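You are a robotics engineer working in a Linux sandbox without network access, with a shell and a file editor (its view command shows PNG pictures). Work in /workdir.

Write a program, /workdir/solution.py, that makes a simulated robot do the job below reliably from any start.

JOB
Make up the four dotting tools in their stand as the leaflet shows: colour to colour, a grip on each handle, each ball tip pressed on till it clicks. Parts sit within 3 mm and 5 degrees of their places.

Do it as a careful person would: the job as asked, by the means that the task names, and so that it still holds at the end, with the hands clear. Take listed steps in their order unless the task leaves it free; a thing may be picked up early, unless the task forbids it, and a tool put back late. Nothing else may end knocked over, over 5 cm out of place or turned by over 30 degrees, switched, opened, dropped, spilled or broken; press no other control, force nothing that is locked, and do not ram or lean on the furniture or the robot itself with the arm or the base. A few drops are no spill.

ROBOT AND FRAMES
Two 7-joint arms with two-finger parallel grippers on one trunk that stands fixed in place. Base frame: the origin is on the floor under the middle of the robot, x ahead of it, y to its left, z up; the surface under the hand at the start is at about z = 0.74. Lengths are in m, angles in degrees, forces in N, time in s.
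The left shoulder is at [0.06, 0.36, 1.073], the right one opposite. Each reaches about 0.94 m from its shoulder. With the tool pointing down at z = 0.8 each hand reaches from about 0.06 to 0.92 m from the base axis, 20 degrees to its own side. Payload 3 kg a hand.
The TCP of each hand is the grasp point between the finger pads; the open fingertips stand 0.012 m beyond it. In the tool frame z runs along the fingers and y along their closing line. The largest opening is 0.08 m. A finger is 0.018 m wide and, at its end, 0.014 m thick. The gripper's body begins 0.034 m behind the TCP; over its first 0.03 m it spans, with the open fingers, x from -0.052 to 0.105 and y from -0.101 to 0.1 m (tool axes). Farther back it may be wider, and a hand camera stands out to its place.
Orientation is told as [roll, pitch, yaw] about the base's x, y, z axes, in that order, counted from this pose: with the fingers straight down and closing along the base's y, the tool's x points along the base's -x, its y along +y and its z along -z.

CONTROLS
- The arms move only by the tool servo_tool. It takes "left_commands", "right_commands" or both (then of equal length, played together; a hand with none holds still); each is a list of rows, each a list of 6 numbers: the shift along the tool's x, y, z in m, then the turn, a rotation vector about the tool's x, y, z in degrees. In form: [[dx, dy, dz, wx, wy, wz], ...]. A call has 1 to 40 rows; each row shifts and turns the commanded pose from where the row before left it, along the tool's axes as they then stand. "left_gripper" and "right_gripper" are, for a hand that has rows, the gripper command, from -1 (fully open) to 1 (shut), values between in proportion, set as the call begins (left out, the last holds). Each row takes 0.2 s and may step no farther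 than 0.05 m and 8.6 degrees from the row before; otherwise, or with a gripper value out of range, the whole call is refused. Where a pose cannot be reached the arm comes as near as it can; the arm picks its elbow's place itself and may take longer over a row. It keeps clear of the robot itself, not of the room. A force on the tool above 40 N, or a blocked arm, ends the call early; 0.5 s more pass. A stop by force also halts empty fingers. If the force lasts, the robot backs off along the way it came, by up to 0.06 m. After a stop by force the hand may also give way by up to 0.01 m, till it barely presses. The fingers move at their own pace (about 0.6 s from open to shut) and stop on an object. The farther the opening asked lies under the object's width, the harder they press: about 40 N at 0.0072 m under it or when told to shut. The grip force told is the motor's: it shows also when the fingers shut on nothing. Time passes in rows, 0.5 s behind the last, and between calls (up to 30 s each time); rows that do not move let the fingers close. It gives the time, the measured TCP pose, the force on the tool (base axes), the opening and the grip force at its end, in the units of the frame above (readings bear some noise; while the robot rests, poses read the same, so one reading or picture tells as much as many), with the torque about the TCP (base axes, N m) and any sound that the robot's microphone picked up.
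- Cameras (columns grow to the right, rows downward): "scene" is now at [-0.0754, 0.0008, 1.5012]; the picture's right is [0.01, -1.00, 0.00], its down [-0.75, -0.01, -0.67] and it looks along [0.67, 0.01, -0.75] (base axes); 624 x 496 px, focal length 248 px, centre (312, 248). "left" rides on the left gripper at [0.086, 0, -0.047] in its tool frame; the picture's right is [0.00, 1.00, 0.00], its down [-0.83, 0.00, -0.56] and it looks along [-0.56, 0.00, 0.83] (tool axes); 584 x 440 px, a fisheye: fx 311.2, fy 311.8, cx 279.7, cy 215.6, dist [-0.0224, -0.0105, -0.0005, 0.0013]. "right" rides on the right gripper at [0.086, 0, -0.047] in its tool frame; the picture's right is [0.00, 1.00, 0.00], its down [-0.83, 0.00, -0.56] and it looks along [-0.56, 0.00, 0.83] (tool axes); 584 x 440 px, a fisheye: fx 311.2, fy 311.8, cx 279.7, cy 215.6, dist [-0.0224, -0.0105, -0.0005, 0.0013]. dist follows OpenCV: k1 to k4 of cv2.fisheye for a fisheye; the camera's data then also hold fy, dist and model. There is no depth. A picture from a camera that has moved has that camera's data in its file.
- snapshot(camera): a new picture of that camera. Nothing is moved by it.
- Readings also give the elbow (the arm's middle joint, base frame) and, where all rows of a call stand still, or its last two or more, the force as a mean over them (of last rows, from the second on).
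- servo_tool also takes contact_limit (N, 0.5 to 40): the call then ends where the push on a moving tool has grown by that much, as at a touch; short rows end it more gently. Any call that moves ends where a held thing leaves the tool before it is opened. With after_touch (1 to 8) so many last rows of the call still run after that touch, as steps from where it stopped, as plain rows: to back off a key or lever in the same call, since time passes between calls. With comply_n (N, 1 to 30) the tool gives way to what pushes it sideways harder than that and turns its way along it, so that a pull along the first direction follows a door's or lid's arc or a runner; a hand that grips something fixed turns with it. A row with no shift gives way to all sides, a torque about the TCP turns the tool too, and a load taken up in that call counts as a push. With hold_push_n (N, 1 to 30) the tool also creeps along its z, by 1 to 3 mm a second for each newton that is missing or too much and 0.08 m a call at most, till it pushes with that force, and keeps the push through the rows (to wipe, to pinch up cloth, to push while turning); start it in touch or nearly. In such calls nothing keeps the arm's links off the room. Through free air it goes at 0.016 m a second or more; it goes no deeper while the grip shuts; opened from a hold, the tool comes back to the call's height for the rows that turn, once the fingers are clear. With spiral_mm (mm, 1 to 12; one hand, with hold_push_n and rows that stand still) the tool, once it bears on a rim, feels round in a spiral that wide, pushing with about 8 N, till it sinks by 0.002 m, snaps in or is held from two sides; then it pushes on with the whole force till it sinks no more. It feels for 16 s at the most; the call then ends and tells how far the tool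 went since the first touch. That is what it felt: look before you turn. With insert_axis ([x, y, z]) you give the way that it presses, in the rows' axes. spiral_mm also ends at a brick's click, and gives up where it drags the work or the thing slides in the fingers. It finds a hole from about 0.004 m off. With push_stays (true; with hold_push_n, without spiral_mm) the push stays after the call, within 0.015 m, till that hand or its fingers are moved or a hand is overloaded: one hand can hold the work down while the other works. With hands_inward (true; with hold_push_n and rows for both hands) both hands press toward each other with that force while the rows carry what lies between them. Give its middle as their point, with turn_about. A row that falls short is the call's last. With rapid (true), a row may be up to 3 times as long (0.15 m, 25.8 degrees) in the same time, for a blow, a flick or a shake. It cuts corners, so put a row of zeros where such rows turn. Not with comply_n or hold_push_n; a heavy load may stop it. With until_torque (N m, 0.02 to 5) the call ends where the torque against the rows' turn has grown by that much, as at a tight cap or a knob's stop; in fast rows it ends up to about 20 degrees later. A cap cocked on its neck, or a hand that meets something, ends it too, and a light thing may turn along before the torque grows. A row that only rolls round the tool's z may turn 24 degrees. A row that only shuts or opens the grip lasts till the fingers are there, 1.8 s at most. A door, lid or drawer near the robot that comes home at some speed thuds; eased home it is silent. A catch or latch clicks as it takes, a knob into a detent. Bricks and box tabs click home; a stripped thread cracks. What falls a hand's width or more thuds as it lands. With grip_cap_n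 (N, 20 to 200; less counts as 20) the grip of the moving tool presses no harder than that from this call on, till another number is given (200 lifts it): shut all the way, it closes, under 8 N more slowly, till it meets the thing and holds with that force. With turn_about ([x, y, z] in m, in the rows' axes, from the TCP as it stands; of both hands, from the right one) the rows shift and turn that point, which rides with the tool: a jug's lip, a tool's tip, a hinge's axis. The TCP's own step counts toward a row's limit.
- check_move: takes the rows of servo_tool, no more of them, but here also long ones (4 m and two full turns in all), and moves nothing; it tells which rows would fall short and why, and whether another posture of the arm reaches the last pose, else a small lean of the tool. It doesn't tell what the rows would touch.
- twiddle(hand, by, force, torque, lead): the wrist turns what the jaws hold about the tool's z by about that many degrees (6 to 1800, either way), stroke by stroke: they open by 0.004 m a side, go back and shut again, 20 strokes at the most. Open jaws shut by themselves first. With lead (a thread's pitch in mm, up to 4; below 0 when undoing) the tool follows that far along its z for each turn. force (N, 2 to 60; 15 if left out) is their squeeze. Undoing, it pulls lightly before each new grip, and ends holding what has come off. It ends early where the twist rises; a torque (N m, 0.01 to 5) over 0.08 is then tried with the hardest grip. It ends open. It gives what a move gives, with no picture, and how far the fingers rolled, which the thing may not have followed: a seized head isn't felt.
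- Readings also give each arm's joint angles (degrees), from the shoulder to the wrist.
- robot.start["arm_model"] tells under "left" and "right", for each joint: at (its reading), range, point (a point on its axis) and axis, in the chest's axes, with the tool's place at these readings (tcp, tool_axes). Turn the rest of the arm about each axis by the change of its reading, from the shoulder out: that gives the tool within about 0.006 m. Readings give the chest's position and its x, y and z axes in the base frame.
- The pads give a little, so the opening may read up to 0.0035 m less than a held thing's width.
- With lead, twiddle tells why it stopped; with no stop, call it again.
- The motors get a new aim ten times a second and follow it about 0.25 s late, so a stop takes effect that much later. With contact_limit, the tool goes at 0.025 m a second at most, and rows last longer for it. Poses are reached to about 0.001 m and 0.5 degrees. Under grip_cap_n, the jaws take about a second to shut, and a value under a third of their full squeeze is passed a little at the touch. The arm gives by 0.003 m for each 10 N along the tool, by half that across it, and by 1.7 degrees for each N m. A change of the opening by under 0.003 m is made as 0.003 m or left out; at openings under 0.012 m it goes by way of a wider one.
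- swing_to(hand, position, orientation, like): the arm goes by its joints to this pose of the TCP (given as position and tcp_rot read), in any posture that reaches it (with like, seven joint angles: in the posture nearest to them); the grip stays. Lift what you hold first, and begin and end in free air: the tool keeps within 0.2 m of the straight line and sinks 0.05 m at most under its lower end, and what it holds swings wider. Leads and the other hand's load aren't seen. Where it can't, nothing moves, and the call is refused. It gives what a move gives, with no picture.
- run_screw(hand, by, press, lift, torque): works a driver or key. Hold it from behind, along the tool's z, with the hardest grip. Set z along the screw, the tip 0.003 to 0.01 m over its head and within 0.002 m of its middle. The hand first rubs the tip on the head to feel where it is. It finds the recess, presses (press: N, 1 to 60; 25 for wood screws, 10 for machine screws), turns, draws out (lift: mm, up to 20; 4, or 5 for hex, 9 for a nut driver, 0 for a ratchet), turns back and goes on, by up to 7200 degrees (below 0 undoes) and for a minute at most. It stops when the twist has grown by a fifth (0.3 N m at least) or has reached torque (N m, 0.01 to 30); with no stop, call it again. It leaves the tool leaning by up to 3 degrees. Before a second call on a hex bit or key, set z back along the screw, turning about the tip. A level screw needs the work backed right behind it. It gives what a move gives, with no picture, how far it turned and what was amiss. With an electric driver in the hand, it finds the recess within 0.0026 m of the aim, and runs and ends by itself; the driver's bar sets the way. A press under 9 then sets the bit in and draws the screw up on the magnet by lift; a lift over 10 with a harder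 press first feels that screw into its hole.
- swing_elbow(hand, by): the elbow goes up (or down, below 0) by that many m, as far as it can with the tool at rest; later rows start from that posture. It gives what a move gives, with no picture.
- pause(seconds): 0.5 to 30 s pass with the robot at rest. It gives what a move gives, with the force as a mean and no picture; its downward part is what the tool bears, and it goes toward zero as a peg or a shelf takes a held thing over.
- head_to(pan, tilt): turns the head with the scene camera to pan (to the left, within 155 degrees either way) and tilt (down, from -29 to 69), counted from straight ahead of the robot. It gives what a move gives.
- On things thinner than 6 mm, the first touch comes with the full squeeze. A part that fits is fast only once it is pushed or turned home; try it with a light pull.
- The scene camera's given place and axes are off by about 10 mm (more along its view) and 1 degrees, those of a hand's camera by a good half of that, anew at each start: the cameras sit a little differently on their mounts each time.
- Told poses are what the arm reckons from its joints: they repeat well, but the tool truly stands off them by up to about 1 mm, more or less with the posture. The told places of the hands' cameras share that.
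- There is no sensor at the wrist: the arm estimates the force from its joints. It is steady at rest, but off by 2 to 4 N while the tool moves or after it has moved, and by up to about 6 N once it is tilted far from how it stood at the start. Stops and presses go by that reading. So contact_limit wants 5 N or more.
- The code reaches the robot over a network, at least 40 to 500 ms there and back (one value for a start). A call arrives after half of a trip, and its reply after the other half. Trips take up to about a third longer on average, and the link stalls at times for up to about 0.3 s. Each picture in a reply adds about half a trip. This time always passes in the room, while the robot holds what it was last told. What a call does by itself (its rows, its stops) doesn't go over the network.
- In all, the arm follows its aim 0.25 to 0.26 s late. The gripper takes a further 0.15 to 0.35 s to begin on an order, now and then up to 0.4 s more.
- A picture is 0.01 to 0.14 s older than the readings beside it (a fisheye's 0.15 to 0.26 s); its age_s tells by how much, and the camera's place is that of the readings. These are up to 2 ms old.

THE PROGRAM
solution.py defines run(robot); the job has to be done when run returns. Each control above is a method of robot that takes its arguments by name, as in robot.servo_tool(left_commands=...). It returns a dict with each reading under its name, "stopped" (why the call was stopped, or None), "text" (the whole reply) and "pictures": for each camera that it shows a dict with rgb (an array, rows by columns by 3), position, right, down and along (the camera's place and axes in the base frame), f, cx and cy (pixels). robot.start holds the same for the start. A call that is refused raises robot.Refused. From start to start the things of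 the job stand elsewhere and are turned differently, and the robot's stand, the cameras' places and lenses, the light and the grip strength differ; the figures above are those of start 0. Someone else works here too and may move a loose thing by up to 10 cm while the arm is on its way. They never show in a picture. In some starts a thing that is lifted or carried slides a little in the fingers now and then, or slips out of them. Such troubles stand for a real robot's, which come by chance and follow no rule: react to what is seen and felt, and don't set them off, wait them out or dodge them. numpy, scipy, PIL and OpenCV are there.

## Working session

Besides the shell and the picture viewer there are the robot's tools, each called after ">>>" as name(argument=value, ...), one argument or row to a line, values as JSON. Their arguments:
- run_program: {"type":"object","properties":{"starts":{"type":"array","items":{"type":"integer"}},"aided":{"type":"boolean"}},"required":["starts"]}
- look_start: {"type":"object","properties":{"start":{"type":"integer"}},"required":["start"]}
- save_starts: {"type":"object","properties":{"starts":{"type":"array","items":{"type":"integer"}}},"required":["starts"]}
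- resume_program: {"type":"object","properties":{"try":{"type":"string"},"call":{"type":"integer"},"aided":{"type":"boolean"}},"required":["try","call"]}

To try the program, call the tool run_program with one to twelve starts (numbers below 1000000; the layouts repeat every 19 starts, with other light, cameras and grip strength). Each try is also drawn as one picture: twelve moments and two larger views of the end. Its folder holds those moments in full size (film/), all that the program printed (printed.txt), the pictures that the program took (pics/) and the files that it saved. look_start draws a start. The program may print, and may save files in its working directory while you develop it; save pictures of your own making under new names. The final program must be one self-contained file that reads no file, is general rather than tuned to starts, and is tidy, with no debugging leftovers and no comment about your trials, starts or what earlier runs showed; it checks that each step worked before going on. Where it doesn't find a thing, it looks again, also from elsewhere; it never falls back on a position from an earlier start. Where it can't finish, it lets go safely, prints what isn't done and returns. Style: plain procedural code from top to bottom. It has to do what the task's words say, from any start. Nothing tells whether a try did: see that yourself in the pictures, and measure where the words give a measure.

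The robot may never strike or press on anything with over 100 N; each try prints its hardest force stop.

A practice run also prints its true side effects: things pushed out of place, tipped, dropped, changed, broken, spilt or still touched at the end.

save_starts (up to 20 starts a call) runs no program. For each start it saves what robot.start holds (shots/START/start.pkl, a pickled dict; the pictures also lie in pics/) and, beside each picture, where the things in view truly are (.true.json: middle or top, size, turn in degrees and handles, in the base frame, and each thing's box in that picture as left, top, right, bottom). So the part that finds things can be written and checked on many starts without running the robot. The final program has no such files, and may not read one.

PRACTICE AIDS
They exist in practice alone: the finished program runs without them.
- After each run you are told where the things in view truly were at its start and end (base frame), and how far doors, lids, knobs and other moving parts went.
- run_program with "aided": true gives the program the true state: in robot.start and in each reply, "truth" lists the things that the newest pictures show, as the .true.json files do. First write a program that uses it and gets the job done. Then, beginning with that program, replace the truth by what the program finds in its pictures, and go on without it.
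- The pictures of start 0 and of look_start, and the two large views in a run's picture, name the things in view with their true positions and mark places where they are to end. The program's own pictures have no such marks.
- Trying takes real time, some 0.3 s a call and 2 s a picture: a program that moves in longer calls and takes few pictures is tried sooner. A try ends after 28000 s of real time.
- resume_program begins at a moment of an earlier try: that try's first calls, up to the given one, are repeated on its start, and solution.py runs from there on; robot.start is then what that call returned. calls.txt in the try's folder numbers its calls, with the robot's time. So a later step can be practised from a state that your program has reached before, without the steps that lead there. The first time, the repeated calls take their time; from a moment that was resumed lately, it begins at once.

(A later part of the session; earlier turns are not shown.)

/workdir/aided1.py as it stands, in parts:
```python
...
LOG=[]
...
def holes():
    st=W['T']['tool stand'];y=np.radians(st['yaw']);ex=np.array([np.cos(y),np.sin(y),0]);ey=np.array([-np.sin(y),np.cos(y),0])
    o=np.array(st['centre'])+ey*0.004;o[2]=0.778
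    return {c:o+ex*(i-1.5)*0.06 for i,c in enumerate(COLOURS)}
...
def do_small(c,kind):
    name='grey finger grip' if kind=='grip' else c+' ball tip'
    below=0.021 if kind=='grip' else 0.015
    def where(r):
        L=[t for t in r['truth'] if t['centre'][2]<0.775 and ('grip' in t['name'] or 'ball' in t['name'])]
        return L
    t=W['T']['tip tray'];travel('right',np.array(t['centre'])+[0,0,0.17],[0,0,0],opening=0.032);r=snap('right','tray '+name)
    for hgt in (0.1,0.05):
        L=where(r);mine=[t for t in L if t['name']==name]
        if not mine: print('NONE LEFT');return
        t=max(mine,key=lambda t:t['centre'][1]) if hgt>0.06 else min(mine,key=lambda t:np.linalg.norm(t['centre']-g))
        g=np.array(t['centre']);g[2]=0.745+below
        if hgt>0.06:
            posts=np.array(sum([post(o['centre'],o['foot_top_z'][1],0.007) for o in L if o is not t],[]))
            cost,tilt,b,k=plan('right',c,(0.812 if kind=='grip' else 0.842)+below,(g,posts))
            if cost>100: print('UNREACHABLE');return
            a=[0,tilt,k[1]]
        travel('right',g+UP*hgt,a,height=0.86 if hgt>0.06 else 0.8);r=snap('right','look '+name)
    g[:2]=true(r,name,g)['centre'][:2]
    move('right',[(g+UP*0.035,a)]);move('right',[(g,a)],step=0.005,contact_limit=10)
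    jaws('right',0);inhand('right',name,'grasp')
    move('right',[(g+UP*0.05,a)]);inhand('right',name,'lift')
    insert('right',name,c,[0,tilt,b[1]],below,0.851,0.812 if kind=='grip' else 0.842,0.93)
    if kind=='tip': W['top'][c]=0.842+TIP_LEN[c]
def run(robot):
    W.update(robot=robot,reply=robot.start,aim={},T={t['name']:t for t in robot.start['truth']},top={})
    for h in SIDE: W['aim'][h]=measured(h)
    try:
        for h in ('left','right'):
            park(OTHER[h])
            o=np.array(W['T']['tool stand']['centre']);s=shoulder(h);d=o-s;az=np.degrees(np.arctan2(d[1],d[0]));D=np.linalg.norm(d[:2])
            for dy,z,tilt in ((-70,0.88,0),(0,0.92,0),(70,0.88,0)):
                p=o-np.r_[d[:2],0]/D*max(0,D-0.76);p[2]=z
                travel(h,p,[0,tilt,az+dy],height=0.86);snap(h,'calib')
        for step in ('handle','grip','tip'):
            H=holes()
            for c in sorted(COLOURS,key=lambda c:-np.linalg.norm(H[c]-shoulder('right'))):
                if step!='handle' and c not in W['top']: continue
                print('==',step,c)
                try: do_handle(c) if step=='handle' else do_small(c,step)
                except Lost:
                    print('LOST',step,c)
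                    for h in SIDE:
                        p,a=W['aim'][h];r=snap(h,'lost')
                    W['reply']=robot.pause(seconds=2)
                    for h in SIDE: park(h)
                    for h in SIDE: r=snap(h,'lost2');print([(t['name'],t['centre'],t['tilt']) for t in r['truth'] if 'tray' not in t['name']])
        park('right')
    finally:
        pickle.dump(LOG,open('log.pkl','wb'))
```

```bash
cd /workdir; for s in 2 9 13 16; do echo "=== $s"; grep -E "MOVED|LOST|UNREACH|NONE" runs/008_start$s/printed.txt | cut -c1-200; grep -E "DEPTH" runs/008_start$s/printed.txt | tr '\n' ';' | sed 's/DEPTH//g; s/tool //g; s/grey finger //g;s/ball //g'; echo; done; grep INHAND runs/008_start9/printed.txt | head -30 | cut -c1-130
```

```text
=== 2
 red handle 25.3;2 red handle -0.7; yellow handle 24.6;2 yellow handle -2.4; green handle 24.9;2 green handle -1.5; blue handle 26.6;2 blue handle 0.6; grip 0.6; grip 0.4; grip 0.3; grip 0.3; red tip 4.4;2 red tip -1.4 True; yellow tip 5.0;2 yellow tip -0.5 True; green tip 5.2;2 green tip -1.3 True; blue tip 5.9;2 blue tip 0.7 True;
=== 9
 red handle -0.8; yellow handle 25.6;2 yellow handle -0.2; green handle 25.8;2 green handle -0.2; blue handle 25.6;2 blue handle 0.2; grip -0.6; grip -1.8; grip -0.5; grip -0.3; red tip 5.1;2 red tip -0.7 True; yellow tip 4.5;2 yellow tip -1.4 True; green tip 6.3;2 green tip 0.0 True; blue tip 4.3;2 blue tip -0.8 True;
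=== 13
 blue handle 25.8;2 blue handle 0.5; green handle 25.6;2 green handle -0.1; yellow handle 25.2;2 yellow handle -0.5; red handle 26.3;2 red handle -0.3; grip -0.3; grip -0.3; grip -0.3; grip -0.2; blue tip 4.4;2 blue tip -0.9 True; green tip 4.8;2 green tip -0.6 True; yellow tip 5.2;2 yellow tip 0.0 True; red tip 5.2;2 red tip -0.5 True;
=== 16
 red handle 24.1;2 red handle -0.9; yellow handle 25.7;2 yellow handle 0.2; green handle 24.8;2 green handle -2.5; blue handle 26.6;2 blue handle 0.1; grip -0.0; grip -0.3; grip -0.9; grip -1.0; red tip 4.8;2 red tip -0.5 True; yellow tip 5.1;2 yellow tip -0.9 True; green tip 5.3;2 green tip -0.4 True; blue tip 5.3;2 blue tip -0.4 True;
INHAND grasp left red tool handle [-18.4  -0.1   3.9] tilt 90 yaw 121.0 w 0.0115 [0.645, 0.358, 0.758]
INHAND lift left red tool handle [-17.8  -0.3   3.8] tilt 90 yaw 121.0 w 0.0115 [0.645, 0.358, 0.808]
INHAND carried left red tool handle [-18.9  -1.2   4.4] tilt 45 yaw -3.0 w 0.0115 [0.62, -0.016, 0.939]
INHAND taken right red tool handle [-14.7   0.2  25.3] tilt 45 yaw -3.0 w 0.0084 [0.62, -0.016, 0.939]
INHAND above right red tool handle [-14.9   1.1  26. ] tilt 0 yaw -165.0 w 0.0084 [0.815, 0.039, 0.863]
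INHAND near right red tool handle [-14.8   0.7  26.1] tilt 0 yaw -165.0 w 0.0084 [0.815, 0.039, 0.844]
INHAND seated right red tool handle [-14.6   0.4  26.3] tilt 0 yaw -165.0 w 0.0084 [0.815, 0.039, 0.8]
INHAND grasp left yellow tool handle [-17.2   0.2   4.1] tilt 90 yaw 121.0 w 0.0115 [0.722, 0.23, 0.758]
INHAND lift left yellow tool handle [-18.3   0.5   3.7] tilt 90 yaw 121.0 w 0.0115 [0.723, 0.231, 0.808]
INHAND carried left yellow tool handle [-18.2  -1.1   3.8] tilt 45 yaw -5.0 w 0.0115 [0.619, -0.015, 0.941]
INHAND taken right yellow tool handle [-4.6  0.4 29.1] tilt 45 yaw -5.0 w 0.0084 [0.619, -0.015, 0.941]
INHAND above right yellow tool handle [-4.8  1.6 30.1] tilt 0 yaw -174.0 w 0.0084 [0.755, 0.043, 0.863]
INHAND near right yellow tool handle [-4.5  1.  30. ] tilt 0 yaw -174.0 w 0.0084 [0.755, 0.045, 0.844]
INHAND seated right yellow tool handle [-4.7  0.3 28.9] tilt 1 yaw -174.0 w 0.0084 [0.756, 0.043, 0.801]
INHAND grasp left green tool handle [-18.1  -0.    5.1] tilt 90 yaw 121.0 w 0.0115 [0.696, 0.273, 0.758]
INHAND lift left green tool handle [-18.   -0.3   4.6] tilt 91 yaw 121.0 w 0.0115 [0.696, 0.273, 0.808]
INHAND carried left green tool handle [-19.2  -0.7   5.3] tilt 45 yaw -3.0 w 0.0115 [0.62, -0.017, 0.941]
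INHAND taken right green tool handle [-0.1 -0.4 29.3] tilt 45 yaw -4.0 w 0.0084 [0.62, -0.017, 0.941]
INHAND above right green tool handle [ 0.6 -0.7 30.2] tilt 0 yaw 26.0 w 0.0084 [0.695, 0.048, 0.863]
INHAND near right green tool handle [ 0.7 -0.8 30.3] tilt 0 yaw 26.0 w 0.0084 [0.695, 0.048, 0.843]
INHAND seated right green tool handle [ 0.3 -0.7 29. ] tilt 1 yaw 26.0 w 0.0084 [0.696, 0.047, 0.801]
INHAND grasp left blue tool handle [-18.4   0.2   3. ] tilt 90 yaw 121.0 w 0.0115 [0.67, 0.316, 0.759]
INHAND lift left blue tool handle [-18.5  -0.2   2.8] tilt 90 yaw 121.0 w 0.0115 [0.67, 0.316, 0.809]
INHAND carried left blue tool handle [-18.4   0.1   3.4] tilt 45 yaw -6.0 w 0.0115 [0.619, -0.016, 0.941]
INHAND taken right blue tool handle [ 0.1 -0.5 29.3] tilt 45 yaw -6.0 w 0.0084 [0.619, -0.016, 0.94]
INHAND above right blue tool handle [ 0.4 -0.6 28.4] tilt 0 yaw 29.0 w 0.0084 [0.635, 0.053, 0.864]
INHAND near right blue tool handle [ 0.8 -0.4 29.2] tilt 0 yaw 29.0 w 0.0084 [0.635, 0.053, 0.844]
INHAND seated right blue tool handle [ 0.4 -0.7 28.6] tilt 2 yaw 28.0 w 0.0084 [0.636, 0.052, 0.801]
INHAND grasp right grey finger grip [-2.2 -0.7  5.7] tilt 0 yaw -111.0 w 0.0168 [0.633, -0.181, 0.76]
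INHAND lift right grey finger grip [-2.6 -0.9  5.2] tilt 0 yaw -111.0 w 0.0168 [0.633, -0.181, 0.81]
```

View /workdir/runs/008_start9/film.png

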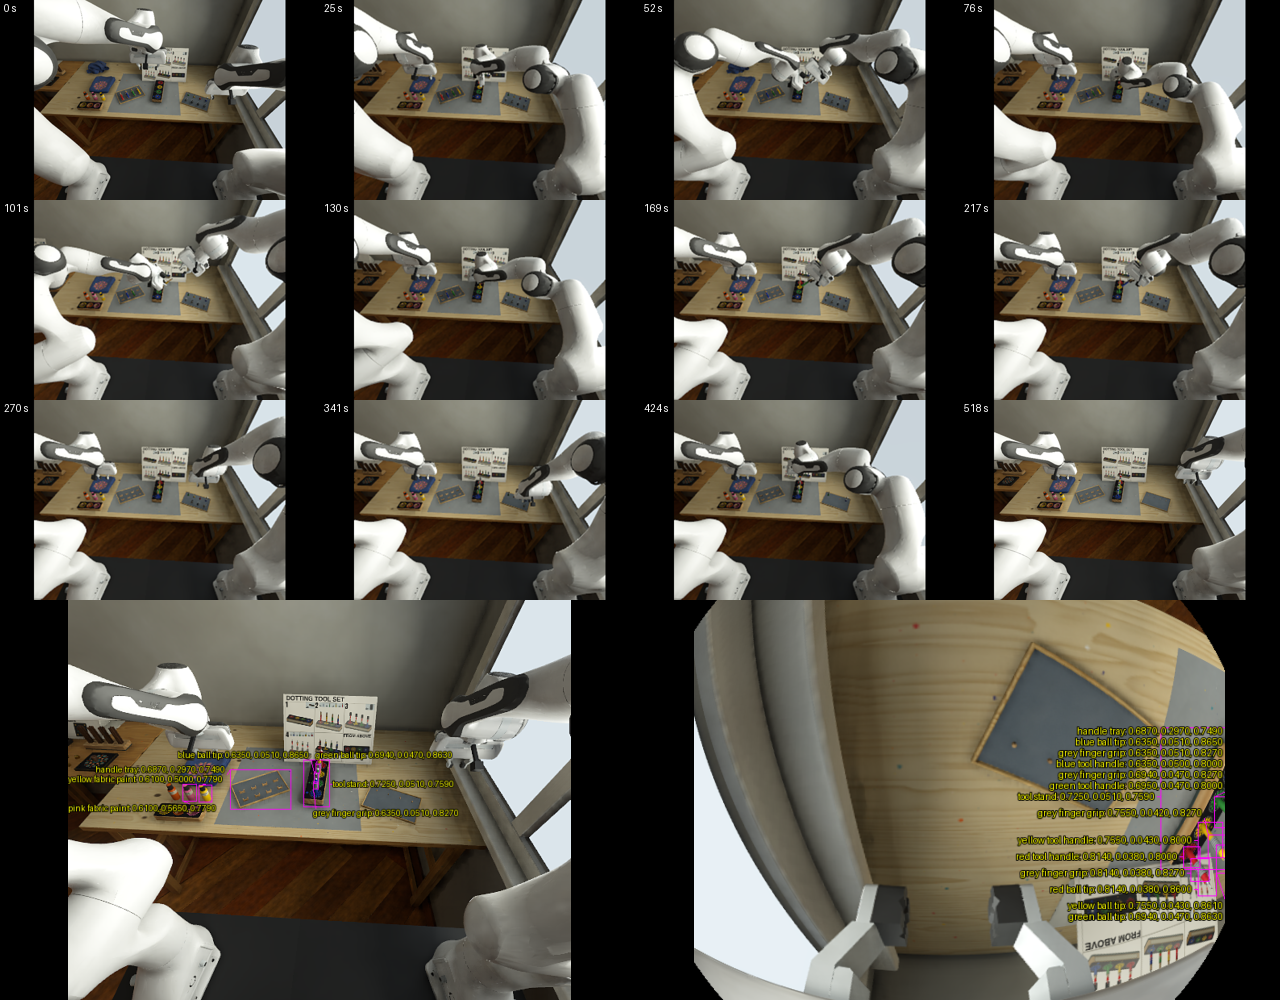

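```bash
cd /workdir && sed -e 's/ey\*0.004/ey*0.0058/' aided1.py > aided2.py && python3 - <<'E'
s=open('/workdir/aided2.py').read()
s=s.replace("W={}\n","W={}\nimport builtins\nOUT=[]\ndef print(*a):\n    l=' '.join(map(str,a));OUT.append(l)\n    if l.startswith(('MOVED','LOST','UNREACH','NONE')): builtins.print(l[:200])\n",1)
s=s.replace("        pickle.dump(LOG,open('log.pkl','wb'))","        pickle.dump(LOG,open('log.pkl','wb'));open('out.txt','w').write('\\n'.join(OUT))")
open('/workdir/aided2.py','w').write(s)
E
cp aided2.py solution.py; du -sh runs; df -h . | tail -1
```

```text
771M	runs
/dev/vda        252G  2.2G   79G   3% /
```

>>> run_program(
  starts=[1,4,5,6,1007,2008,30010,40011,50012,600014,700015,800018],
  aided=true,
)

```text
start 1: the program ran to its end; ended at 476 s after 347 calls; force stops 0; side effects: none; picture: runs/009_start1/film.png
truly, at the start (base frame, m): tool stand middle [0.735, 0.035, 0.759], turned -31.0 degrees; red tool handle middle [0.67, 0.369, 0.758], turned 80.0 degrees; grey finger grip middle [0.598, -0.21, 0.76], turned -100.0 degrees; yellow tool handle middle [0.644, 0.221, 0.758], turned 80.0 degrees; grey finger grip middle [0.589, -0.259, 0.76], turned -100.0 degrees; green tool handle middle [0.653, 0.271, 0.758], turned 80.0 degrees; grey finger grip middle [0.581, -0.309, 0.76], turned -100.0 degrees; blue tool handle middle [0.662, 0.32, 0.758], turned 80.0 degrees; grey finger grip middle [0.573, -0.358, 0.76], turned -100.0 degrees; red ball tip middle [0.65, -0.321, 0.763], turned 80.0 degrees; yellow ball tip middle [0.658, -0.271, 0.764], turned 80.0 degrees; green ball tip middle [0.667, -0.222, 0.766], turned 80.0 degrees; blue ball tip middle [0.642, -0.37, 0.768], turned 80.0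 degrees; tip tray middle [0.62, -0.29, 0.745], turned -100.0 degrees; handle tray middle [0.662, 0.294, 0.749], turned -100.0 degrees
truly, at the end (base frame, m): tool stand middle [0.735, 0.035, 0.759], turned -31.0 degrees; red tool handle middle [0.661, 0.088, 0.8], turned 19.0 degrees; grey finger grip middle [0.815, -0.006, 0.827], turned 50.0 degrees; yellow tool handle middle [0.713, 0.056, 0.8], turned 17.0 degrees; grey finger grip middle [0.763, 0.025, 0.827], turned 63.0 degrees; green tool handle middle [0.763, 0.025, 0.8], turned -177.0 degrees; grey finger grip middle [0.712, 0.056, 0.827], turned -28.0 degrees; blue tool handle middle [0.815, -0.006, 0.8], turned -171.0 degrees; grey finger grip middle [0.661, 0.088, 0.827], turned -75.0 degrees; red ball tip middle [0.661, 0.088, 0.86], turned 105.0 degrees; yellow ball tip middle [0.712, 0.056, 0.861], turned 68.0 degrees; green ball tip middle [0.763, 0.025, 0.863], turned -117.0 degrees; blue ball tip middle [0.815, -0.006, 0.865], turned -39.0 degrees; yellow fabric paint middle [0.61, 0.5, 0.779], turned -60.0 degrees; pink fabric paint middle [0.61, 0.565, 0.779], turned -75.0 degrees; tip tray middle [0.619, -0.289, 0.745], turned -100.0 degrees

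start 4: the program ran to its end; ended at 525 s after 346 calls; force stops 0; side effects: none; picture: runs/009_start4/film.png
truly, at the start (base frame, m): tool stand middle [0.763, -0.136, 0.759], turned 98.0 degrees; red tool handle middle [0.716, 0.252, 0.758], turned 76.0 degrees; grey finger grip middle [0.554, -0.24, 0.76], turned -98.0 degrees; yellow tool handle middle [0.681, 0.106, 0.758], turned 76.0 degrees; grey finger grip middle [0.547, -0.29, 0.76], turned -98.0 degrees; green tool handle middle [0.693, 0.155, 0.758], turned 76.0 degrees; grey finger grip middle [0.541, -0.339, 0.76], turned -98.0 degrees; blue tool handle middle [0.705, 0.203, 0.758], turned 76.0 degrees; grey finger grip middle [0.534, -0.389, 0.76], turned -98.0 degrees; red ball tip middle [0.61, -0.349, 0.763], turned 82.0 degrees; yellow ball tip middle [0.617, -0.299, 0.764], turned 82.0 degrees; green ball tip middle [0.624, -0.25, 0.766], turned 82.0 degrees; blue ball tip middle [0.603, -0.398, 0.768], turned 82.0 degrees; handle tray middle [0.703, 0.177, 0.749], turned -104.0 degrees; tip tray middle [0.579, -0.319, 0.745], turned -98.0 degrees; leaflet middle [0.945, -0.017, 0.873], turned -90.0 degrees
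truly, at the end (base frame, m): tool stand middle [0.763, -0.136, 0.759], turned 98.0 degrees; red tool handle middle [0.77, -0.226, 0.8], turned 31.0 degrees; grey finger grip middle [0.745, -0.047, 0.827], turned -91.0 degrees; yellow tool handle middle [0.762, -0.167, 0.8], turned 29.0 degrees; grey finger grip middle [0.753, -0.106, 0.827], turned -92.0 degrees; green tool handle middle [0.753, -0.107, 0.8], turned 42.0 degrees; grey finger grip middle [0.762, -0.167, 0.827], turned -16.0 degrees; blue tool handle middle [0.745, -0.047, 0.8], turned 19.0 degrees; grey finger grip middle [0.77, -0.226, 0.827], turned -55.0 degrees; red ball tip middle [0.769, -0.226, 0.86], turned 124.0 degrees; yellow ball tip middle [0.761, -0.167, 0.861], turned 94.0 degrees; green ball tip middle [0.753, -0.107, 0.863], turned 100.0 degrees; blue ball tip middle [0.745, -0.047, 0.865], turned 76.0 degrees; yellow fabric paint middle [0.56, 0.45, 0.779], turned -60.0 degrees; pink fabric paint middle [0.56, 0.515, 0.779], turned -75.0 degrees; tip tray middle [0.579, -0.319, 0.745], turned -98.0 degrees

start 5: the program ran to its end; ended at 349 s after 276 calls; force stops 3, the hardest at 40 N; side effects: none; picture: runs/009_start5/film.png
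truly, at the start (base frame, m): tool stand middle [0.701, 0.055, 0.759], turned -19.0 degrees; red tool handle middle [0.713, 0.355, 0.758], turned 103.0 degrees; grey finger grip middle [0.595, -0.162, 0.76], turned -79.0 degrees; yellow tool handle middle [0.746, 0.209, 0.758], turned 103.0 degrees; grey finger grip middle [0.605, -0.211, 0.76], turned -79.0 degrees; green tool handle middle [0.735, 0.257, 0.758], turned 103.0 degrees; grey finger grip middle [0.614, -0.26, 0.76], turned -79.0 degrees; blue tool handle middle [0.724, 0.306, 0.758], turned 103.0 degrees; grey finger grip middle [0.624, -0.309, 0.76], turned -79.0 degrees; red ball tip middle [0.683, -0.246, 0.763], turned 101.0 degrees; yellow ball tip middle [0.673, -0.197, 0.764], turned 101.0 degrees; green ball tip middle [0.663, -0.148, 0.766], turned 101.0 degrees; blue ball tip middle [0.693, -0.295, 0.768], turned 101.0 degrees; tip tray middle [0.644, -0.229, 0.745], turned -79.0 degrees; handle tray middle [0.734, 0.282, 0.749], turned -77.0 degrees
truly, at the end (base frame, m): tool stand middle [0.701, 0.055, 0.759], turned -19.0 degrees; red tool handle middle [0.618, 0.089, 0.8], turned 48.0 degrees; grey finger grip middle [0.789, 0.031, 0.827], turned 150.0 degrees; yellow tool handle middle [0.746, 0.209, 0.758], turned 103.0 degrees; grey finger grip middle [0.731, 0.051, 0.827], turned 47.0 degrees; green tool handle middle [0.731, 0.051, 0.8], turned 175.0 degrees; grey finger grip middle [0.618, 0.089, 0.827], turned -12.0 degrees; blue tool handle middle [0.789, 0.031, 0.8], turned -170.0 degrees; grey finger grip middle [0.624, -0.309, 0.76], turned -79.0 degrees; red ball tip middle [0.618, 0.089, 0.86], turned 167.0 degrees; yellow ball tip middle [0.673, -0.197, 0.764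], turned 101.0 degrees; green ball tip middle [0.732, 0.05, 0.863], turned -139.0 degrees; blue ball tip middle [0.789, 0.032, 0.865], turned -43.0 degrees; yellow fabric paint middle [0.61, 0.5, 0.779], turned -60.0 degrees; pink fabric paint middle [0.61, 0.565, 0.779], turned -75.0 degrees; fabric paint caddy middle [0.525, 0.57, 0.753], turned -90.0 degrees
MOVED 29.4 handle tray [0.734, 0.282, 0.749] -77.0 -> [0.733, 0.284, 0.749] -77.0
LOST handle yellow

start 6: the program ran to its end; ended at 389 s after 349 calls; force stops 0; side effects: none; picture: runs/009_start6/film.png
truly, at the start (base frame, m): tool stand middle [0.672, -0.026, 0.759], turned 89.0 degrees; red tool handle middle [0.568, 0.327, 0.758], turned 67.0 degrees; grey finger grip middle [0.53, -0.291, 0.76], turned -98.0 degrees; yellow tool handle middle [0.509, 0.189, 0.758], turned 67.0 degrees; grey finger grip middle [0.522, -0.34, 0.76], turned -98.0 degrees; green tool handle middle [0.529, 0.235, 0.758], turned 67.0 degrees; grey finger grip middle [0.515, -0.39, 0.76], turned -98.0 degrees; blue tool handle middle [0.548, 0.281, 0.758], turned 67.0 degrees; grey finger grip middle [0.508, -0.439, 0.76], turned -98.0 degrees; red ball tip middle [0.584, -0.4, 0.763], turned 82.0 degrees; yellow ball tip middle [0.592, -0.35, 0.764], turned 82.0 degrees; green ball tip middle [0.599, -0.301, 0.766], turned 82.0 degrees; blue ball tip middle [0.577, -0.449, 0.768], turned 82.0 degrees; tip tray middle [0.553, -0.37, 0.745], turned -98.0 degrees; handle tray middle [0.542, 0.256, 0.749], turned -113.0 degrees
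truly, at the end (base frame, m): tool stand middle [0.672, -0.026, 0.759], turned 89.0 degrees; red tool handle middle [0.664, -0.117, 0.8], turned 26.0 degrees; grey finger grip middle [0.667, 0.004, 0.827], turned -53.0 degrees; yellow tool handle middle [0.665, -0.057, 0.8], turned 26.0 degrees; grey finger grip middle [0.669, 0.063, 0.827], turned -94.0 degrees; green tool handle middle [0.667, 0.004, 0.8], turned 26.0 degrees; grey finger grip middle [0.665, -0.057, 0.827], turned -20.0 degrees; blue tool handle middle [0.668, 0.063, 0.8], turned 29.0 degrees; grey finger grip middle [0.664, -0.116, 0.827], turned -55.0 degrees; red ball tip middle [0.663, -0.117, 0.86], turned 113.0 degrees; yellow ball tip middle [0.665, -0.056, 0.861], turned 88.0 degrees; green ball tip middle [0.667, 0.004, 0.863], turned 87.0 degrees; blue ball tip middle [0.668, 0.063, 0.865], turned 159.0 degrees; yellow fabric paint middle [0.51, 0.45, 0.779], turned -60.0 degrees; pink fabric paint middle [0.51, 0.515, 0.779], turned -75.0 degrees; folded blue t-shirt middle [0.685, 0.516, 0.771], turned -89.0 degrees

start 1007: the program ran to its end; ended at 510 s after 347 calls; force stops 0; side effects: none; picture: runs/009_start1007/film.png
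truly, at the start (base frame, m): tool stand middle [0.604, 0.046, 0.759], turned -28.0 degrees; red tool handle middle [0.648, 0.373, 0.758], turned 96.0 degrees; grey finger grip middle [0.56, -0.218, 0.76], turned -105.0 degrees; yellow tool handle middle [0.663, 0.224, 0.758], turned 96.0 degrees; grey finger grip middle [0.547, -0.267, 0.76], turned -105.0 degrees; green tool handle middle [0.658, 0.273, 0.758], turned 96.0 degrees; grey finger grip middle [0.534, -0.315, 0.76], turned -105.0 degrees; blue tool handle middle [0.653, 0.323, 0.758], turned 96.0 degrees; grey finger grip middle [0.52, -0.363, 0.76], turned -105.0 degrees; red ball tip middle [0.601, -0.333, 0.763], turned 75.0 degrees; yellow ball tip middle [0.614, -0.285, 0.764], turned 75.0 degrees; green ball tip middle [0.627, -0.237, 0.766], turned 75.0 degrees; blue ball tip middle [0.588, -0.382, 0.768], turned 75.0 degrees; tip tray middle [0.574, -0.3, 0.745], turned -105.0 degrees; handle tray middle [0.66, 0.298, 0.749], turned -84.0 degrees
truly, at the end (base frame, m): tool stand middle [0.604, 0.046, 0.759], turned -28.0 degrees; red tool handle middle [0.527, 0.093, 0.8], turned 26.0 degrees; grey finger grip middle [0.686, 0.009, 0.827], turned -94.0 degrees; yellow tool handle middle [0.58, 0.065, 0.8], turned 33.0 degrees; grey finger grip middle [0.633, 0.037, 0.827], turned -95.0 degrees; green tool handle middle [0.633, 0.037, 0.8], turned 23.0 degrees; grey finger grip middle [0.58, 0.065, 0.827], turned -136.0 degrees; blue tool handle middle [0.686, 0.009, 0.8], turned 25.0 degrees; grey finger grip middle [0.526, 0.093, 0.827], turned -75.0 degrees; red ball tip middle [0.527, 0.093, 0.86], turned 101.0 degrees; yellow ball tip middle [0.58, 0.065, 0.861], turned 74.0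 degrees; green ball tip middle [0.633, 0.037, 0.863], turned 69.0 degrees; blue ball tip middle [0.686, 0.009, 0.865], turned 79.0 degrees; yellow fabric paint middle [0.56, 0.5, 0.779], turned -60.0 degrees; pink fabric paint middle [0.56, 0.565, 0.779], turned -75.0 degrees; tip tray middle [0.574, -0.3, 0.745], turned -105.0 degrees

start 2008: the program ran to its end; ended at 410 s after 348 calls; force stops 0; side effects: none; picture: runs/009_start2008/film.png
truly, at the start (base frame, m): tool stand middle [0.787, -0.025, 0.759], turned 105.0 degrees; red tool handle middle [0.579, 0.322, 0.758], turned 112.0 degrees; grey finger grip middle [0.633, -0.225, 0.76], turned -103.0 degrees; yellow tool handle middle [0.635, 0.183, 0.758], turned 112.0 degrees; grey finger grip middle [0.622, -0.274, 0.76], turned -103.0 degrees; green tool handle middle [0.617, 0.229, 0.758], turned 112.0 degrees; grey finger grip middle [0.611, -0.323, 0.76], turned -103.0 degrees; blue tool handle middle [0.598, 0.275, 0.758], turned 112.0 degrees; grey finger grip middle [0.6, -0.372, 0.76], turned -103.0 degrees; red ball tip middle [0.679, -0.338, 0.763], turned 77.0 degrees; yellow ball tip middle [0.69, -0.29, 0.764], turned 77.0 degrees; green ball tip middle [0.701, -0.241, 0.766], turned 77.0 degrees; blue ball tip middle [0.669, -0.387, 0.768], turned 77.0 degrees; handle tray middle [0.611, 0.253, 0.749], turned -68.0 degrees; tip tray middle [0.651, -0.306, 0.745], turned -103.0 degrees; yellow fabric paint middle [0.61, 0.5, 0.779], turned -60.0 degrees
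truly, at the end (base frame, m): tool stand middle [0.787, -0.025, 0.759], turned 105.0 degrees; red tool handle middle [0.804, -0.114, 0.8], turned 38.0 degrees; grey finger grip middle [0.759, 0.061, 0.827], turned -13.0 degrees; yellow tool handle middle [0.789, -0.056, 0.8], turned 143.0 degrees; grey finger grip middle [0.774, 0.002, 0.827], turned 41.0 degrees; green tool handle middle [0.774, 0.002, 0.8], turned 149.0 degrees; grey finger grip middle [0.788, -0.056, 0.827], turned -7.0 degrees; blue tool handle middle [0.759, 0.06, 0.8], turned 176.0 degrees; grey finger grip middle [0.804, -0.114, 0.827], turned -55.0 degrees; red ball tip middle [0.804, -0.114, 0.86], turned 130.0 degrees; yellow ball tip middle [0.789, -0.056, 0.861], turned -163.0 degrees; green ball tip middle [0.774, 0.002, 0.863], turned -163.0 degrees; blue ball tip middle [0.758, 0.06, 0.865], turned -58.0 degrees; yellow fabric paint middle [0.61, 0.5, 0.779], turned -60.0 degrees; pink fabric paint middle [0.61, 0.565, 0.779], turned -75.0 degrees; tip tray middle [0.651, -0.306, 0.745], turned -103.0 degrees

start 30010: the program ran to its end; ended at 497 s after 347 calls; force stops 0; side effects: none; picture: runs/009_start30010/film.png
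truly, at the start (base frame, m): tool stand middle [0.725, 0.05, 0.759], turned 176.0 degrees; red tool handle middle [0.645, 0.358, 0.758], turned 121.0 degrees; grey finger grip middle [0.632, -0.18, 0.76], turned -112.0 degrees; yellow tool handle middle [0.723, 0.23, 0.758], turned 121.0 degrees; grey finger grip middle [0.613, -0.226, 0.76], turned -112.0 degrees; green tool handle middle [0.697, 0.273, 0.758], turned 121.0 degrees; grey finger grip middle [0.594, -0.273, 0.76], turned -112.0 degrees; blue tool handle middle [0.671, 0.315, 0.758], turned 121.0 degrees; grey finger grip middle [0.575, -0.319, 0.76], turned -112.0 degrees; red ball tip middle [0.659, -0.299, 0.763], turned 68.0 degrees; yellow ball tip middle [0.678, -0.253, 0.764], turned 68.0 degrees; green ball tip middle [0.697, -0.207, 0.766], turned 68.0 degrees; blue ball tip middle [0.64, -0.346, 0.768], turned 68.0 degrees; tip tray middle [0.636, -0.263, 0.745], turned -112.0 degrees; handle tray middle [0.688, 0.296, 0.749], turned -59.0 degrees
truly, at the end (base frame, m): tool stand middle [0.725, 0.05, 0.759], turned 176.0 degrees; red tool handle middle [0.814, 0.038, 0.8], turned -167.0 degrees; grey finger grip middle [0.814, 0.038, 0.827], turned 24.0 degrees; yellow tool handle middle [0.755, 0.042, 0.8], turned -176.0 degrees; grey finger grip middle [0.754, 0.043, 0.827], turned 68.0 degrees; green tool handle middle [0.695, 0.046, 0.8], turned 26.0 degrees; grey finger grip middle [0.695, 0.046, 0.827], turned -137.0 degrees; blue tool handle middle [0.635, 0.051, 0.8], turned 35.0 degrees; grey finger grip middle [0.635, 0.051, 0.827], turned -76.0 degrees; red ball tip middle [0.814, 0.038, 0.86], turned -136.0 degrees; yellow ball tip middle [0.754, 0.042, 0.861], turned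 -136.0 degrees; green ball tip middle [0.695, 0.046, 0.863], turned 86.0 degrees; blue ball tip middle [0.635, 0.05, 0.865], turned 103.0 degrees; yellow fabric paint middle [0.61, 0.5, 0.779], turned -60.0 degrees; pink fabric paint middle [0.61, 0.565, 0.779], turned -75.0 degrees; handle tray middle [0.687, 0.298, 0.749], turned -59.0 degrees
MOVED 179.3 handle tray [0.687, 0.296, 0.749] -59.0 -> [0.687, 0.298, 0.749] -59.0

start 40011: the program ran to its end; ended at 549 s after 358 calls; force stops 0; side effects: none; picture: runs/009_start40011/film.png
truly, at the start (base frame, m): tool stand middle [0.749, -0.039, 0.759], turned 175.0 degrees; red tool handle middle [0.735, 0.32, 0.758], turned 83.0 degrees; grey finger grip middle [0.728, -0.268, 0.76], turned -101.0 degrees; yellow tool handle middle [0.716, 0.171, 0.758], turned 83.0 degrees; grey finger grip middle [0.718, -0.317, 0.76], turned -101.0 degrees; green tool handle middle [0.722, 0.221, 0.758], turned 83.0 degrees; grey finger grip middle [0.709, -0.366, 0.76], turned -101.0 degrees; blue tool handle middle [0.728, 0.27, 0.758], turned 83.0 degrees; grey finger grip middle [0.699, -0.415, 0.76], turned -101.0 degrees; red ball tip middle [0.777, -0.379, 0.763], turned 79.0 degrees; yellow ball tip middle [0.787, -0.33, 0.764], turned 79.0 degrees; green ball tip middle [0.796, -0.281, 0.766], turned 79.0 degrees; blue ball tip middle [0.768, -0.428, 0.768], turned 79.0 degrees; tip tray middle [0.748, -0.348, 0.745], turned -101.0 degrees; handle tray middle [0.73, 0.244, 0.749], turned -97.0 degrees
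truly, at the end (base frame, m): tool stand middle [0.749, -0.04, 0.759], turned 176.0 degrees; red tool handle middle [0.838, -0.052, 0.8], turned -180.0 degrees; grey finger grip middle [0.838, -0.052, 0.827], turned 62.0 degrees; yellow tool handle middle [0.779, -0.048, 0.8], turned 24.0 degrees; grey finger grip middle [0.779, -0.047, 0.827], turned -101.0 degrees; green tool handle middle [0.719, -0.043, 0.8], turned 40.0 degrees; grey finger grip middle [0.718, -0.043, 0.827], turned -23.0 degrees; blue tool handle middle [0.659, -0.039, 0.8], turned 20.0 degrees; grey finger grip middle [0.659, -0.039, 0.827], turned -72.0 degrees; red ball tip middle [0.838, -0.052, 0.86], turned -143.0 degrees; yellow ball tip middle [0.779, -0.048, 0.861], turned 67.0 degrees; green ball tip middle [0.719, -0.044, 0.863], turned 97.0 degrees; blue ball tip middle [0.659, -0.039, 0.865], turned 109.0 degrees; yellow fabric paint middle [0.66, 0.45, 0.779], turned -60.0 degrees; pink fabric paint middle [0.66, 0.515, 0.779], turned -75.0 degrees; fabric paint caddy middle [0.575, 0.52, 0.753], turned -90.0 degrees

start 50012: the program ran to its end; ended at 446 s after 347 calls; force stops 0; side effects: none; picture: runs/009_start50012/film.png
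truly, at the start (base frame, m): tool stand middle [0.763, -0.136, 0.759], turned 98.0 degrees; red tool handle middle [0.716, 0.252, 0.758], turned 76.0 degrees; grey finger grip middle [0.554, -0.24, 0.76], turned -98.0 degrees; yellow tool handle middle [0.681, 0.106, 0.758], turned 76.0 degrees; grey finger grip middle [0.547, -0.29, 0.76], turned -98.0 degrees; green tool handle middle [0.693, 0.155, 0.758], turned 76.0 degrees; grey finger grip middle [0.541, -0.339, 0.76], turned -98.0 degrees; blue tool handle middle [0.705, 0.203, 0.758], turned 76.0 degrees; grey finger grip middle [0.534, -0.389, 0.76], turned -98.0 degrees; red ball tip middle [0.61, -0.349, 0.763], turned 82.0 degrees; yellow ball tip middle [0.617, -0.299, 0.764], turned 82.0 degrees; green ball tip middle [0.624, -0.25, 0.766], turned 82.0 degrees; blue ball tip middle [0.603, -0.398, 0.768], turned 82.0 degrees; handle tray middle [0.703, 0.177, 0.749], turned -104.0 degrees; tip tray middle [0.579, -0.319, 0.745], turned -98.0 degrees; leaflet middle [0.945, -0.017, 0.873], turned -90.0 degrees
truly, at the end (base frame, m): tool stand middle [0.763, -0.136, 0.759], turned 98.0 degrees; red tool handle middle [0.77, -0.226, 0.8], turned 30.0 degrees; grey finger grip middle [0.745, -0.047, 0.827], turned -92.0 degrees; yellow tool handle middle [0.761, -0.167, 0.8], turned 28.0 degrees; grey finger grip middle [0.753, -0.107, 0.827], turned -92.0 degrees; green tool handle middle [0.753, -0.107, 0.8], turned 33.0 degrees; grey finger grip middle [0.761, -0.166, 0.827], turned -14.0 degrees; blue tool handle middle [0.745, -0.048, 0.8], turned 20.0 degrees; grey finger grip middle [0.77, -0.226, 0.827], turned -54.0 degrees; red ball tip middle [0.77, -0.226, 0.86], turned 124.0 degrees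; yellow ball tip middle [0.761, -0.167, 0.861], turned 94.0 degrees; green ball tip middle [0.753, -0.107, 0.863], turned 100.0 degrees; blue ball tip middle [0.745, -0.048, 0.865], turned 75.0 degrees; yellow fabric paint middle [0.56, 0.45, 0.779], turned -60.0 degrees; pink fabric paint middle [0.56, 0.515, 0.779], turned -75.0 degrees; tip tray middle [0.578, -0.319, 0.745], turned -98.0 degrees

start 600014: the program ran to its end; ended at 441 s after 353 calls; force stops 0; side effects: none; picture: runs/009_start600014/film.png
truly, at the start (base frame, m): tool stand middle [0.787, -0.025, 0.759], turned 105.0 degrees; red tool handle middle [0.579, 0.322, 0.758], turned 112.0 degrees; grey finger grip middle [0.633, -0.225, 0.76], turned -103.0 degrees; yellow tool handle middle [0.635, 0.183, 0.758], turned 112.0 degrees; grey finger grip middle [0.622, -0.274, 0.76], turned -103.0 degrees; green tool handle middle [0.616, 0.229, 0.758], turned 112.0 degrees; grey finger grip middle [0.611, -0.323, 0.76], turned -103.0 degrees; blue tool handle middle [0.598, 0.275, 0.758], turned 112.0 degrees; grey finger grip middle [0.6, -0.372, 0.76], turned -103.0 degrees; red ball tip middle [0.68, -0.338, 0.763], turned 77.0 degrees; yellow ball tip middle [0.691, -0.289, 0.764], turned 77.0 degrees; green ball tip middle [0.701, -0.241, 0.766], turned 77.0 degrees; blue ball tip middle [0.669, -0.387, 0.768], turned 77.0 degrees; handle tray middle [0.611, 0.254, 0.749], turned -68.0 degrees; tip tray middle [0.651, -0.306, 0.745], turned -103.0 degrees
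truly, at the end (base frame, m): tool stand middle [0.787, -0.025, 0.759], turned 105.0 degrees; red tool handle middle [0.804, -0.113, 0.8], turned 35.0 degrees; grey finger grip middle [0.758, 0.061, 0.827], turned -12.0 degrees; yellow tool handle middle [0.789, -0.055, 0.8], turned 145.0 degrees; grey finger grip middle [0.774, 0.003, 0.827], turned 40.0 degrees; green tool handle middle [0.774, 0.003, 0.8], turned 150.0 degrees; grey finger grip middle [0.789, -0.055, 0.827], turned -7.0 degrees; blue tool handle middle [0.758, 0.061, 0.8], turned 176.0 degrees; grey finger grip middle [0.804, -0.114, 0.827], turned -54.0 degrees; red ball tip middle [0.804, -0.113, 0.86], turned 126.0 degrees; yellow ball tip middle [0.789, -0.055, 0.861], turned -163.0 degrees; green ball tip middle [0.773, 0.003, 0.863], turned -163.0 degrees; blue ball tip middle [0.758, 0.061, 0.865], turned -55.0 degrees; yellow fabric paint middle [0.61, 0.5, 0.779], turned -60.0 degrees; pink fabric paint middle [0.61, 0.565, 0.779], turned -75.0 degrees; tip tray middle [0.651, -0.306, 0.745], turned -103.0 degrees

start 700015: the program ran to its end; ended at 455 s after 348 calls; force stops 0; side effects: none; picture: runs/009_start700015/film.png
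truly, at the start (base frame, m): tool stand middle [0.744, 0.016, 0.759], turned 44.0 degrees; red tool handle middle [0.667, 0.381, 0.758], turned 96.0 degrees; grey finger grip middle [0.707, -0.223, 0.76], turned -103.0 degrees; yellow tool handle middle [0.682, 0.232, 0.758], turned 96.0 degrees; grey finger grip middle [0.695, -0.272, 0.76], turned -103.0 degrees; green tool handle middle [0.677, 0.282, 0.758], turned 96.0 degrees; grey finger grip middle [0.684, -0.32, 0.76], turned -103.0 degrees; blue tool handle middle [0.672, 0.331, 0.758], turned 96.0 degrees; grey finger grip middle [0.673, -0.369, 0.76], turned -103.0 degrees; red ball tip middle [0.752, -0.336, 0.763], turned 77.0 degrees; yellow ball tip middle [0.764, -0.288, 0.764], turned 77.0 degrees; green ball tip middle [0.775, -0.239, 0.766], turned 77.0 degrees; blue ball tip middle [0.741, -0.385, 0.768], turned 77.0 degrees; handle tray middle [0.679, 0.306, 0.749], turned -84.0 degrees; yellow fabric paint middle [0.66, 0.5, 0.779], turned -60.0 degrees
truly, at the end (base frame, m): tool stand middle [0.744, 0.016, 0.759], turned 44.0 degrees; red tool handle middle [0.676, -0.042, 0.8], turned 17.0 degrees; grey finger grip middle [0.804, 0.083, 0.827], turned 11.0 degrees; yellow tool handle middle [0.719, 0.0, 0.8], turned 15.0 degrees; grey finger grip middle [0.761, 0.041, 0.827], turned 71.0 degrees; green tool handle middle [0.762, 0.041, 0.8], turned 169.0 degrees; grey finger grip middle [0.718, 0.0, 0.827], turned -98.0 degrees; blue tool handle middle [0.804, 0.083, 0.8], turned -166.0 degrees; grey finger grip middle [0.676, -0.042, 0.827], turned -80.0 degrees; red ball tip middle [0.676, -0.042, 0.86], turned 106.0 degrees; yellow ball tip middle [0.719, 0.0, 0.861], turned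 77.0 degrees; green ball tip middle [0.762, 0.041, 0.863], turned -139.0 degrees; blue ball tip middle [0.804, 0.083, 0.865], turned -25.0 degrees; yellow fabric paint middle [0.66, 0.5, 0.779], turned -60.0 degrees; pink fabric paint middle [0.66, 0.565, 0.779], turned -75.0 degrees; handle tray middle [0.679, 0.306, 0.749], turned -84.0 degrees

start 800018: the program ran to its end; ended at 376 s after 347 calls; force stops 0; side effects: none; picture: runs/009_start800018/film.png
truly, at the start (base frame, m): tool stand middle [0.763, -0.136, 0.759], turned 98.0 degrees; red tool handle middle [0.716, 0.252, 0.758], turned 76.0 degrees; grey finger grip middle [0.554, -0.24, 0.76], turned -98.0 degrees; yellow tool handle middle [0.681, 0.106, 0.758], turned 76.0 degrees; grey finger grip middle [0.547, -0.29, 0.76], turned -98.0 degrees; green tool handle middle [0.693, 0.155, 0.758], turned 76.0 degrees; grey finger grip middle [0.541, -0.339, 0.76], turned -98.0 degrees; blue tool handle middle [0.705, 0.203, 0.758], turned 76.0 degrees; grey finger grip middle [0.534, -0.389, 0.76], turned -98.0 degrees; red ball tip middle [0.61, -0.349, 0.763], turned 82.0 degrees; yellow ball tip middle [0.617, -0.299, 0.764], turned 82.0 degrees; green ball tip middle [0.624, -0.25, 0.766], turned 82.0 degrees; blue ball tip middle [0.603, -0.398, 0.768], turned 82.0 degrees; tip tray middle [0.579, -0.319, 0.745], turned -98.0 degrees; handle tray middle [0.703, 0.177, 0.749], turned -104.0 degrees; leaflet middle [0.945, -0.017, 0.873], turned -90.0 degrees
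truly, at the end (base frame, m): tool stand middle [0.763, -0.136, 0.759], turned 98.0 degrees; red tool handle middle [0.77, -0.226, 0.8], turned 28.0 degrees; grey finger grip middle [0.745, -0.047, 0.827], turned -92.0 degrees; yellow tool handle middle [0.762, -0.166, 0.8], turned 29.0 degrees; grey finger grip middle [0.753, -0.107, 0.827], turned -91.0 degrees; green tool handle middle [0.754, -0.107, 0.8], turned 36.0 degrees; grey finger grip middle [0.762, -0.166, 0.827], turned -14.0 degrees; blue tool handle middle [0.745, -0.047, 0.8], turned 19.0 degrees; grey finger grip middle [0.77, -0.226, 0.827], turned -56.0 degrees; red ball tip middle [0.77, -0.226, 0.86], turned 124.0 degrees; yellow ball tip middle [0.762, -0.167, 0.861], turned 94.0 degrees; green ball tip middle [0.754, -0.107, 0.863], turned 100.0 degrees; blue ball tip middle [0.745, -0.047, 0.865], turned 75.0 degrees; yellow fabric paint middle [0.56, 0.45, 0.779], turned -60.0 degrees; pink fabric paint middle [0.56, 0.515, 0.779], turned -75.0 degrees; tip tray middle [0.579, -0.319, 0.745], turned -98.0 degrees
```

```bash
cd /workdir; grep -n -E "== handle|stopped|LOST|INHAND.*yellow" runs/009_start5/out.txt | head -24 | cut -c1-260; for d in runs/009*; do echo -n "$d "; grep -E "DEPTH .*handle" $d/out.txt | awk '{printf "%s ",$NF}'; echo; done
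```

```text
9:== handle blue
41:== handle green
72:== handle yellow
74:  mv 108.4 left [0.7033 0.2467 0.9391] [-0.2  0.4 10.7] e [-24.2  40.7  67.1] j [-20  31  35 101 -21  54  34] F [-0.1, 0.1, 1.0] w 0.0295 ['stopped in row 8 (left hand): the force on the tool passed its limit at 40 N (the readings']
75:  mv 109.5 left [0.7069 0.2439 0.9267] [-0.8  0.1 10.9] e [-20.6  37.9 119.7] j [-20  33  34 101 -21  53  34] F [-1.0, 0.7, 1.1] w 0.0295 ['stopped in row 2 (left hand): the force on the tool passed its limit at 40 N (the readings']
76:  mv 110.7 left [0.7103 0.2426 0.9105] [-1.5  0.2 11.1] e [-17.2  36.6 136.5] j [-19  35  33 101 -22  51  34] F [0.8, 0.0, 0.1] w 0.0295 ['stopped in row 2 (left hand): the force on the tool passed its limit at 40 N (the readings']
77:  mv 112.2 left [0.7122 0.2403 0.897 ] [-1.3  0.1 11.2] e [-15.3  34.3 135. ] j [-18  36  32 100 -22  50  35] F [-0.4, 2.5, 1.0] w 0.0295 ['stopped in row 5 (left hand): the force on the tool changed by as much as was asked (hand ']
79:INHAND grasp left yellow tool handle [-26.  -33.2 140.2] tilt 90 yaw 103.0 w 0.0 [0.745, 0.21, 0.758]
80:LOST handle yellow
85:== handle red
112:  mv 159.1 right [0.6182 0.0895 0.8548] [ 0.1  0.1 38.1] e [ 0.1 -0.2 27.4] j [ 30  45  12  85 -10  51   6] F [-0.9, -1.4, 1.4] w 0.0085 ['stopped in row 4 (right hand): the force on the tool changed by as much as was asked; the ']
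114:  mv 163.2 right [0.6184 0.0895 0.8299] [-0.2  0.6 38. ] e [  0.2   0.  -24.9] j [ 30  48  11  84 -11  50   7] F [-1.4, 0.0, 0.5] w 0.0085 ['the right tool went since the first touch: [-0.0002, -0.0002, -0.0251]', 'stopped in row 3 (right hand): it sank an
202:  mv 272.2 right [0.7888 0.0308 0.8618] [  0.2  20.  194.2] e [ 0.8 -0.2  7.9] j [  10   62   30   64  -43   44 -145] F [-0.8, -0.5, -0.8] w 0.0132 ['stopped in row 4 (right hand): the force on the tool changed by as much as was asked; the ']
230:  mv 304.6 right [0.7323 0.0515 0.8624] [  0.   10.1 170. ] e [0.4 0.5 9. ] j [  16   58   27   66  -36   56 -121] F [-2.0, 0.0, 0.3] w 0.013 ['stopped in row 4 (right hand): the force on the tool changed by as much as was asked; the ']
258:  mv 336.3 right [0.6188 0.0896 0.8623] [ 0.  -0.3 37.9] e [0.8 0.6 7.5] j [ 28  44  14  85 -12  52   8] F [-1.1, -1.4, -0.8] w 0.013 ['stopped in row 4 (right hand): the force on the tool changed by as much as was asked; the ']
runs/009_start1 -0.2 -1.7 -0.7 -1.0 
runs/009_start1007 -0.8 -0.4 24.8 26.1 
runs/009_start2008 0.2 -0.8 -0.3 -0.1 
runs/009_start30010 -1.3 -1.0 -0.1 -0.1 
runs/009_start4 -0.7 23.8 -0.5 -1.2 
runs/009_start40011 -0.4 0.7 23.9 25.6 
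runs/009_start5 0.3 -0.2 24.4 
runs/009_start50012 -0.6 -0.4 -0.5 -1.1 
runs/009_start6 -0.2 -0.6 -0.5 -0.6 
runs/009_start600014 0.0 -0.3 -0.2 -0.3 
runs/009_start700015 26.0 -0.5 0.1 -0.2 
runs/009_start800018 0.2 -0.2 -0.3 0.2 
```

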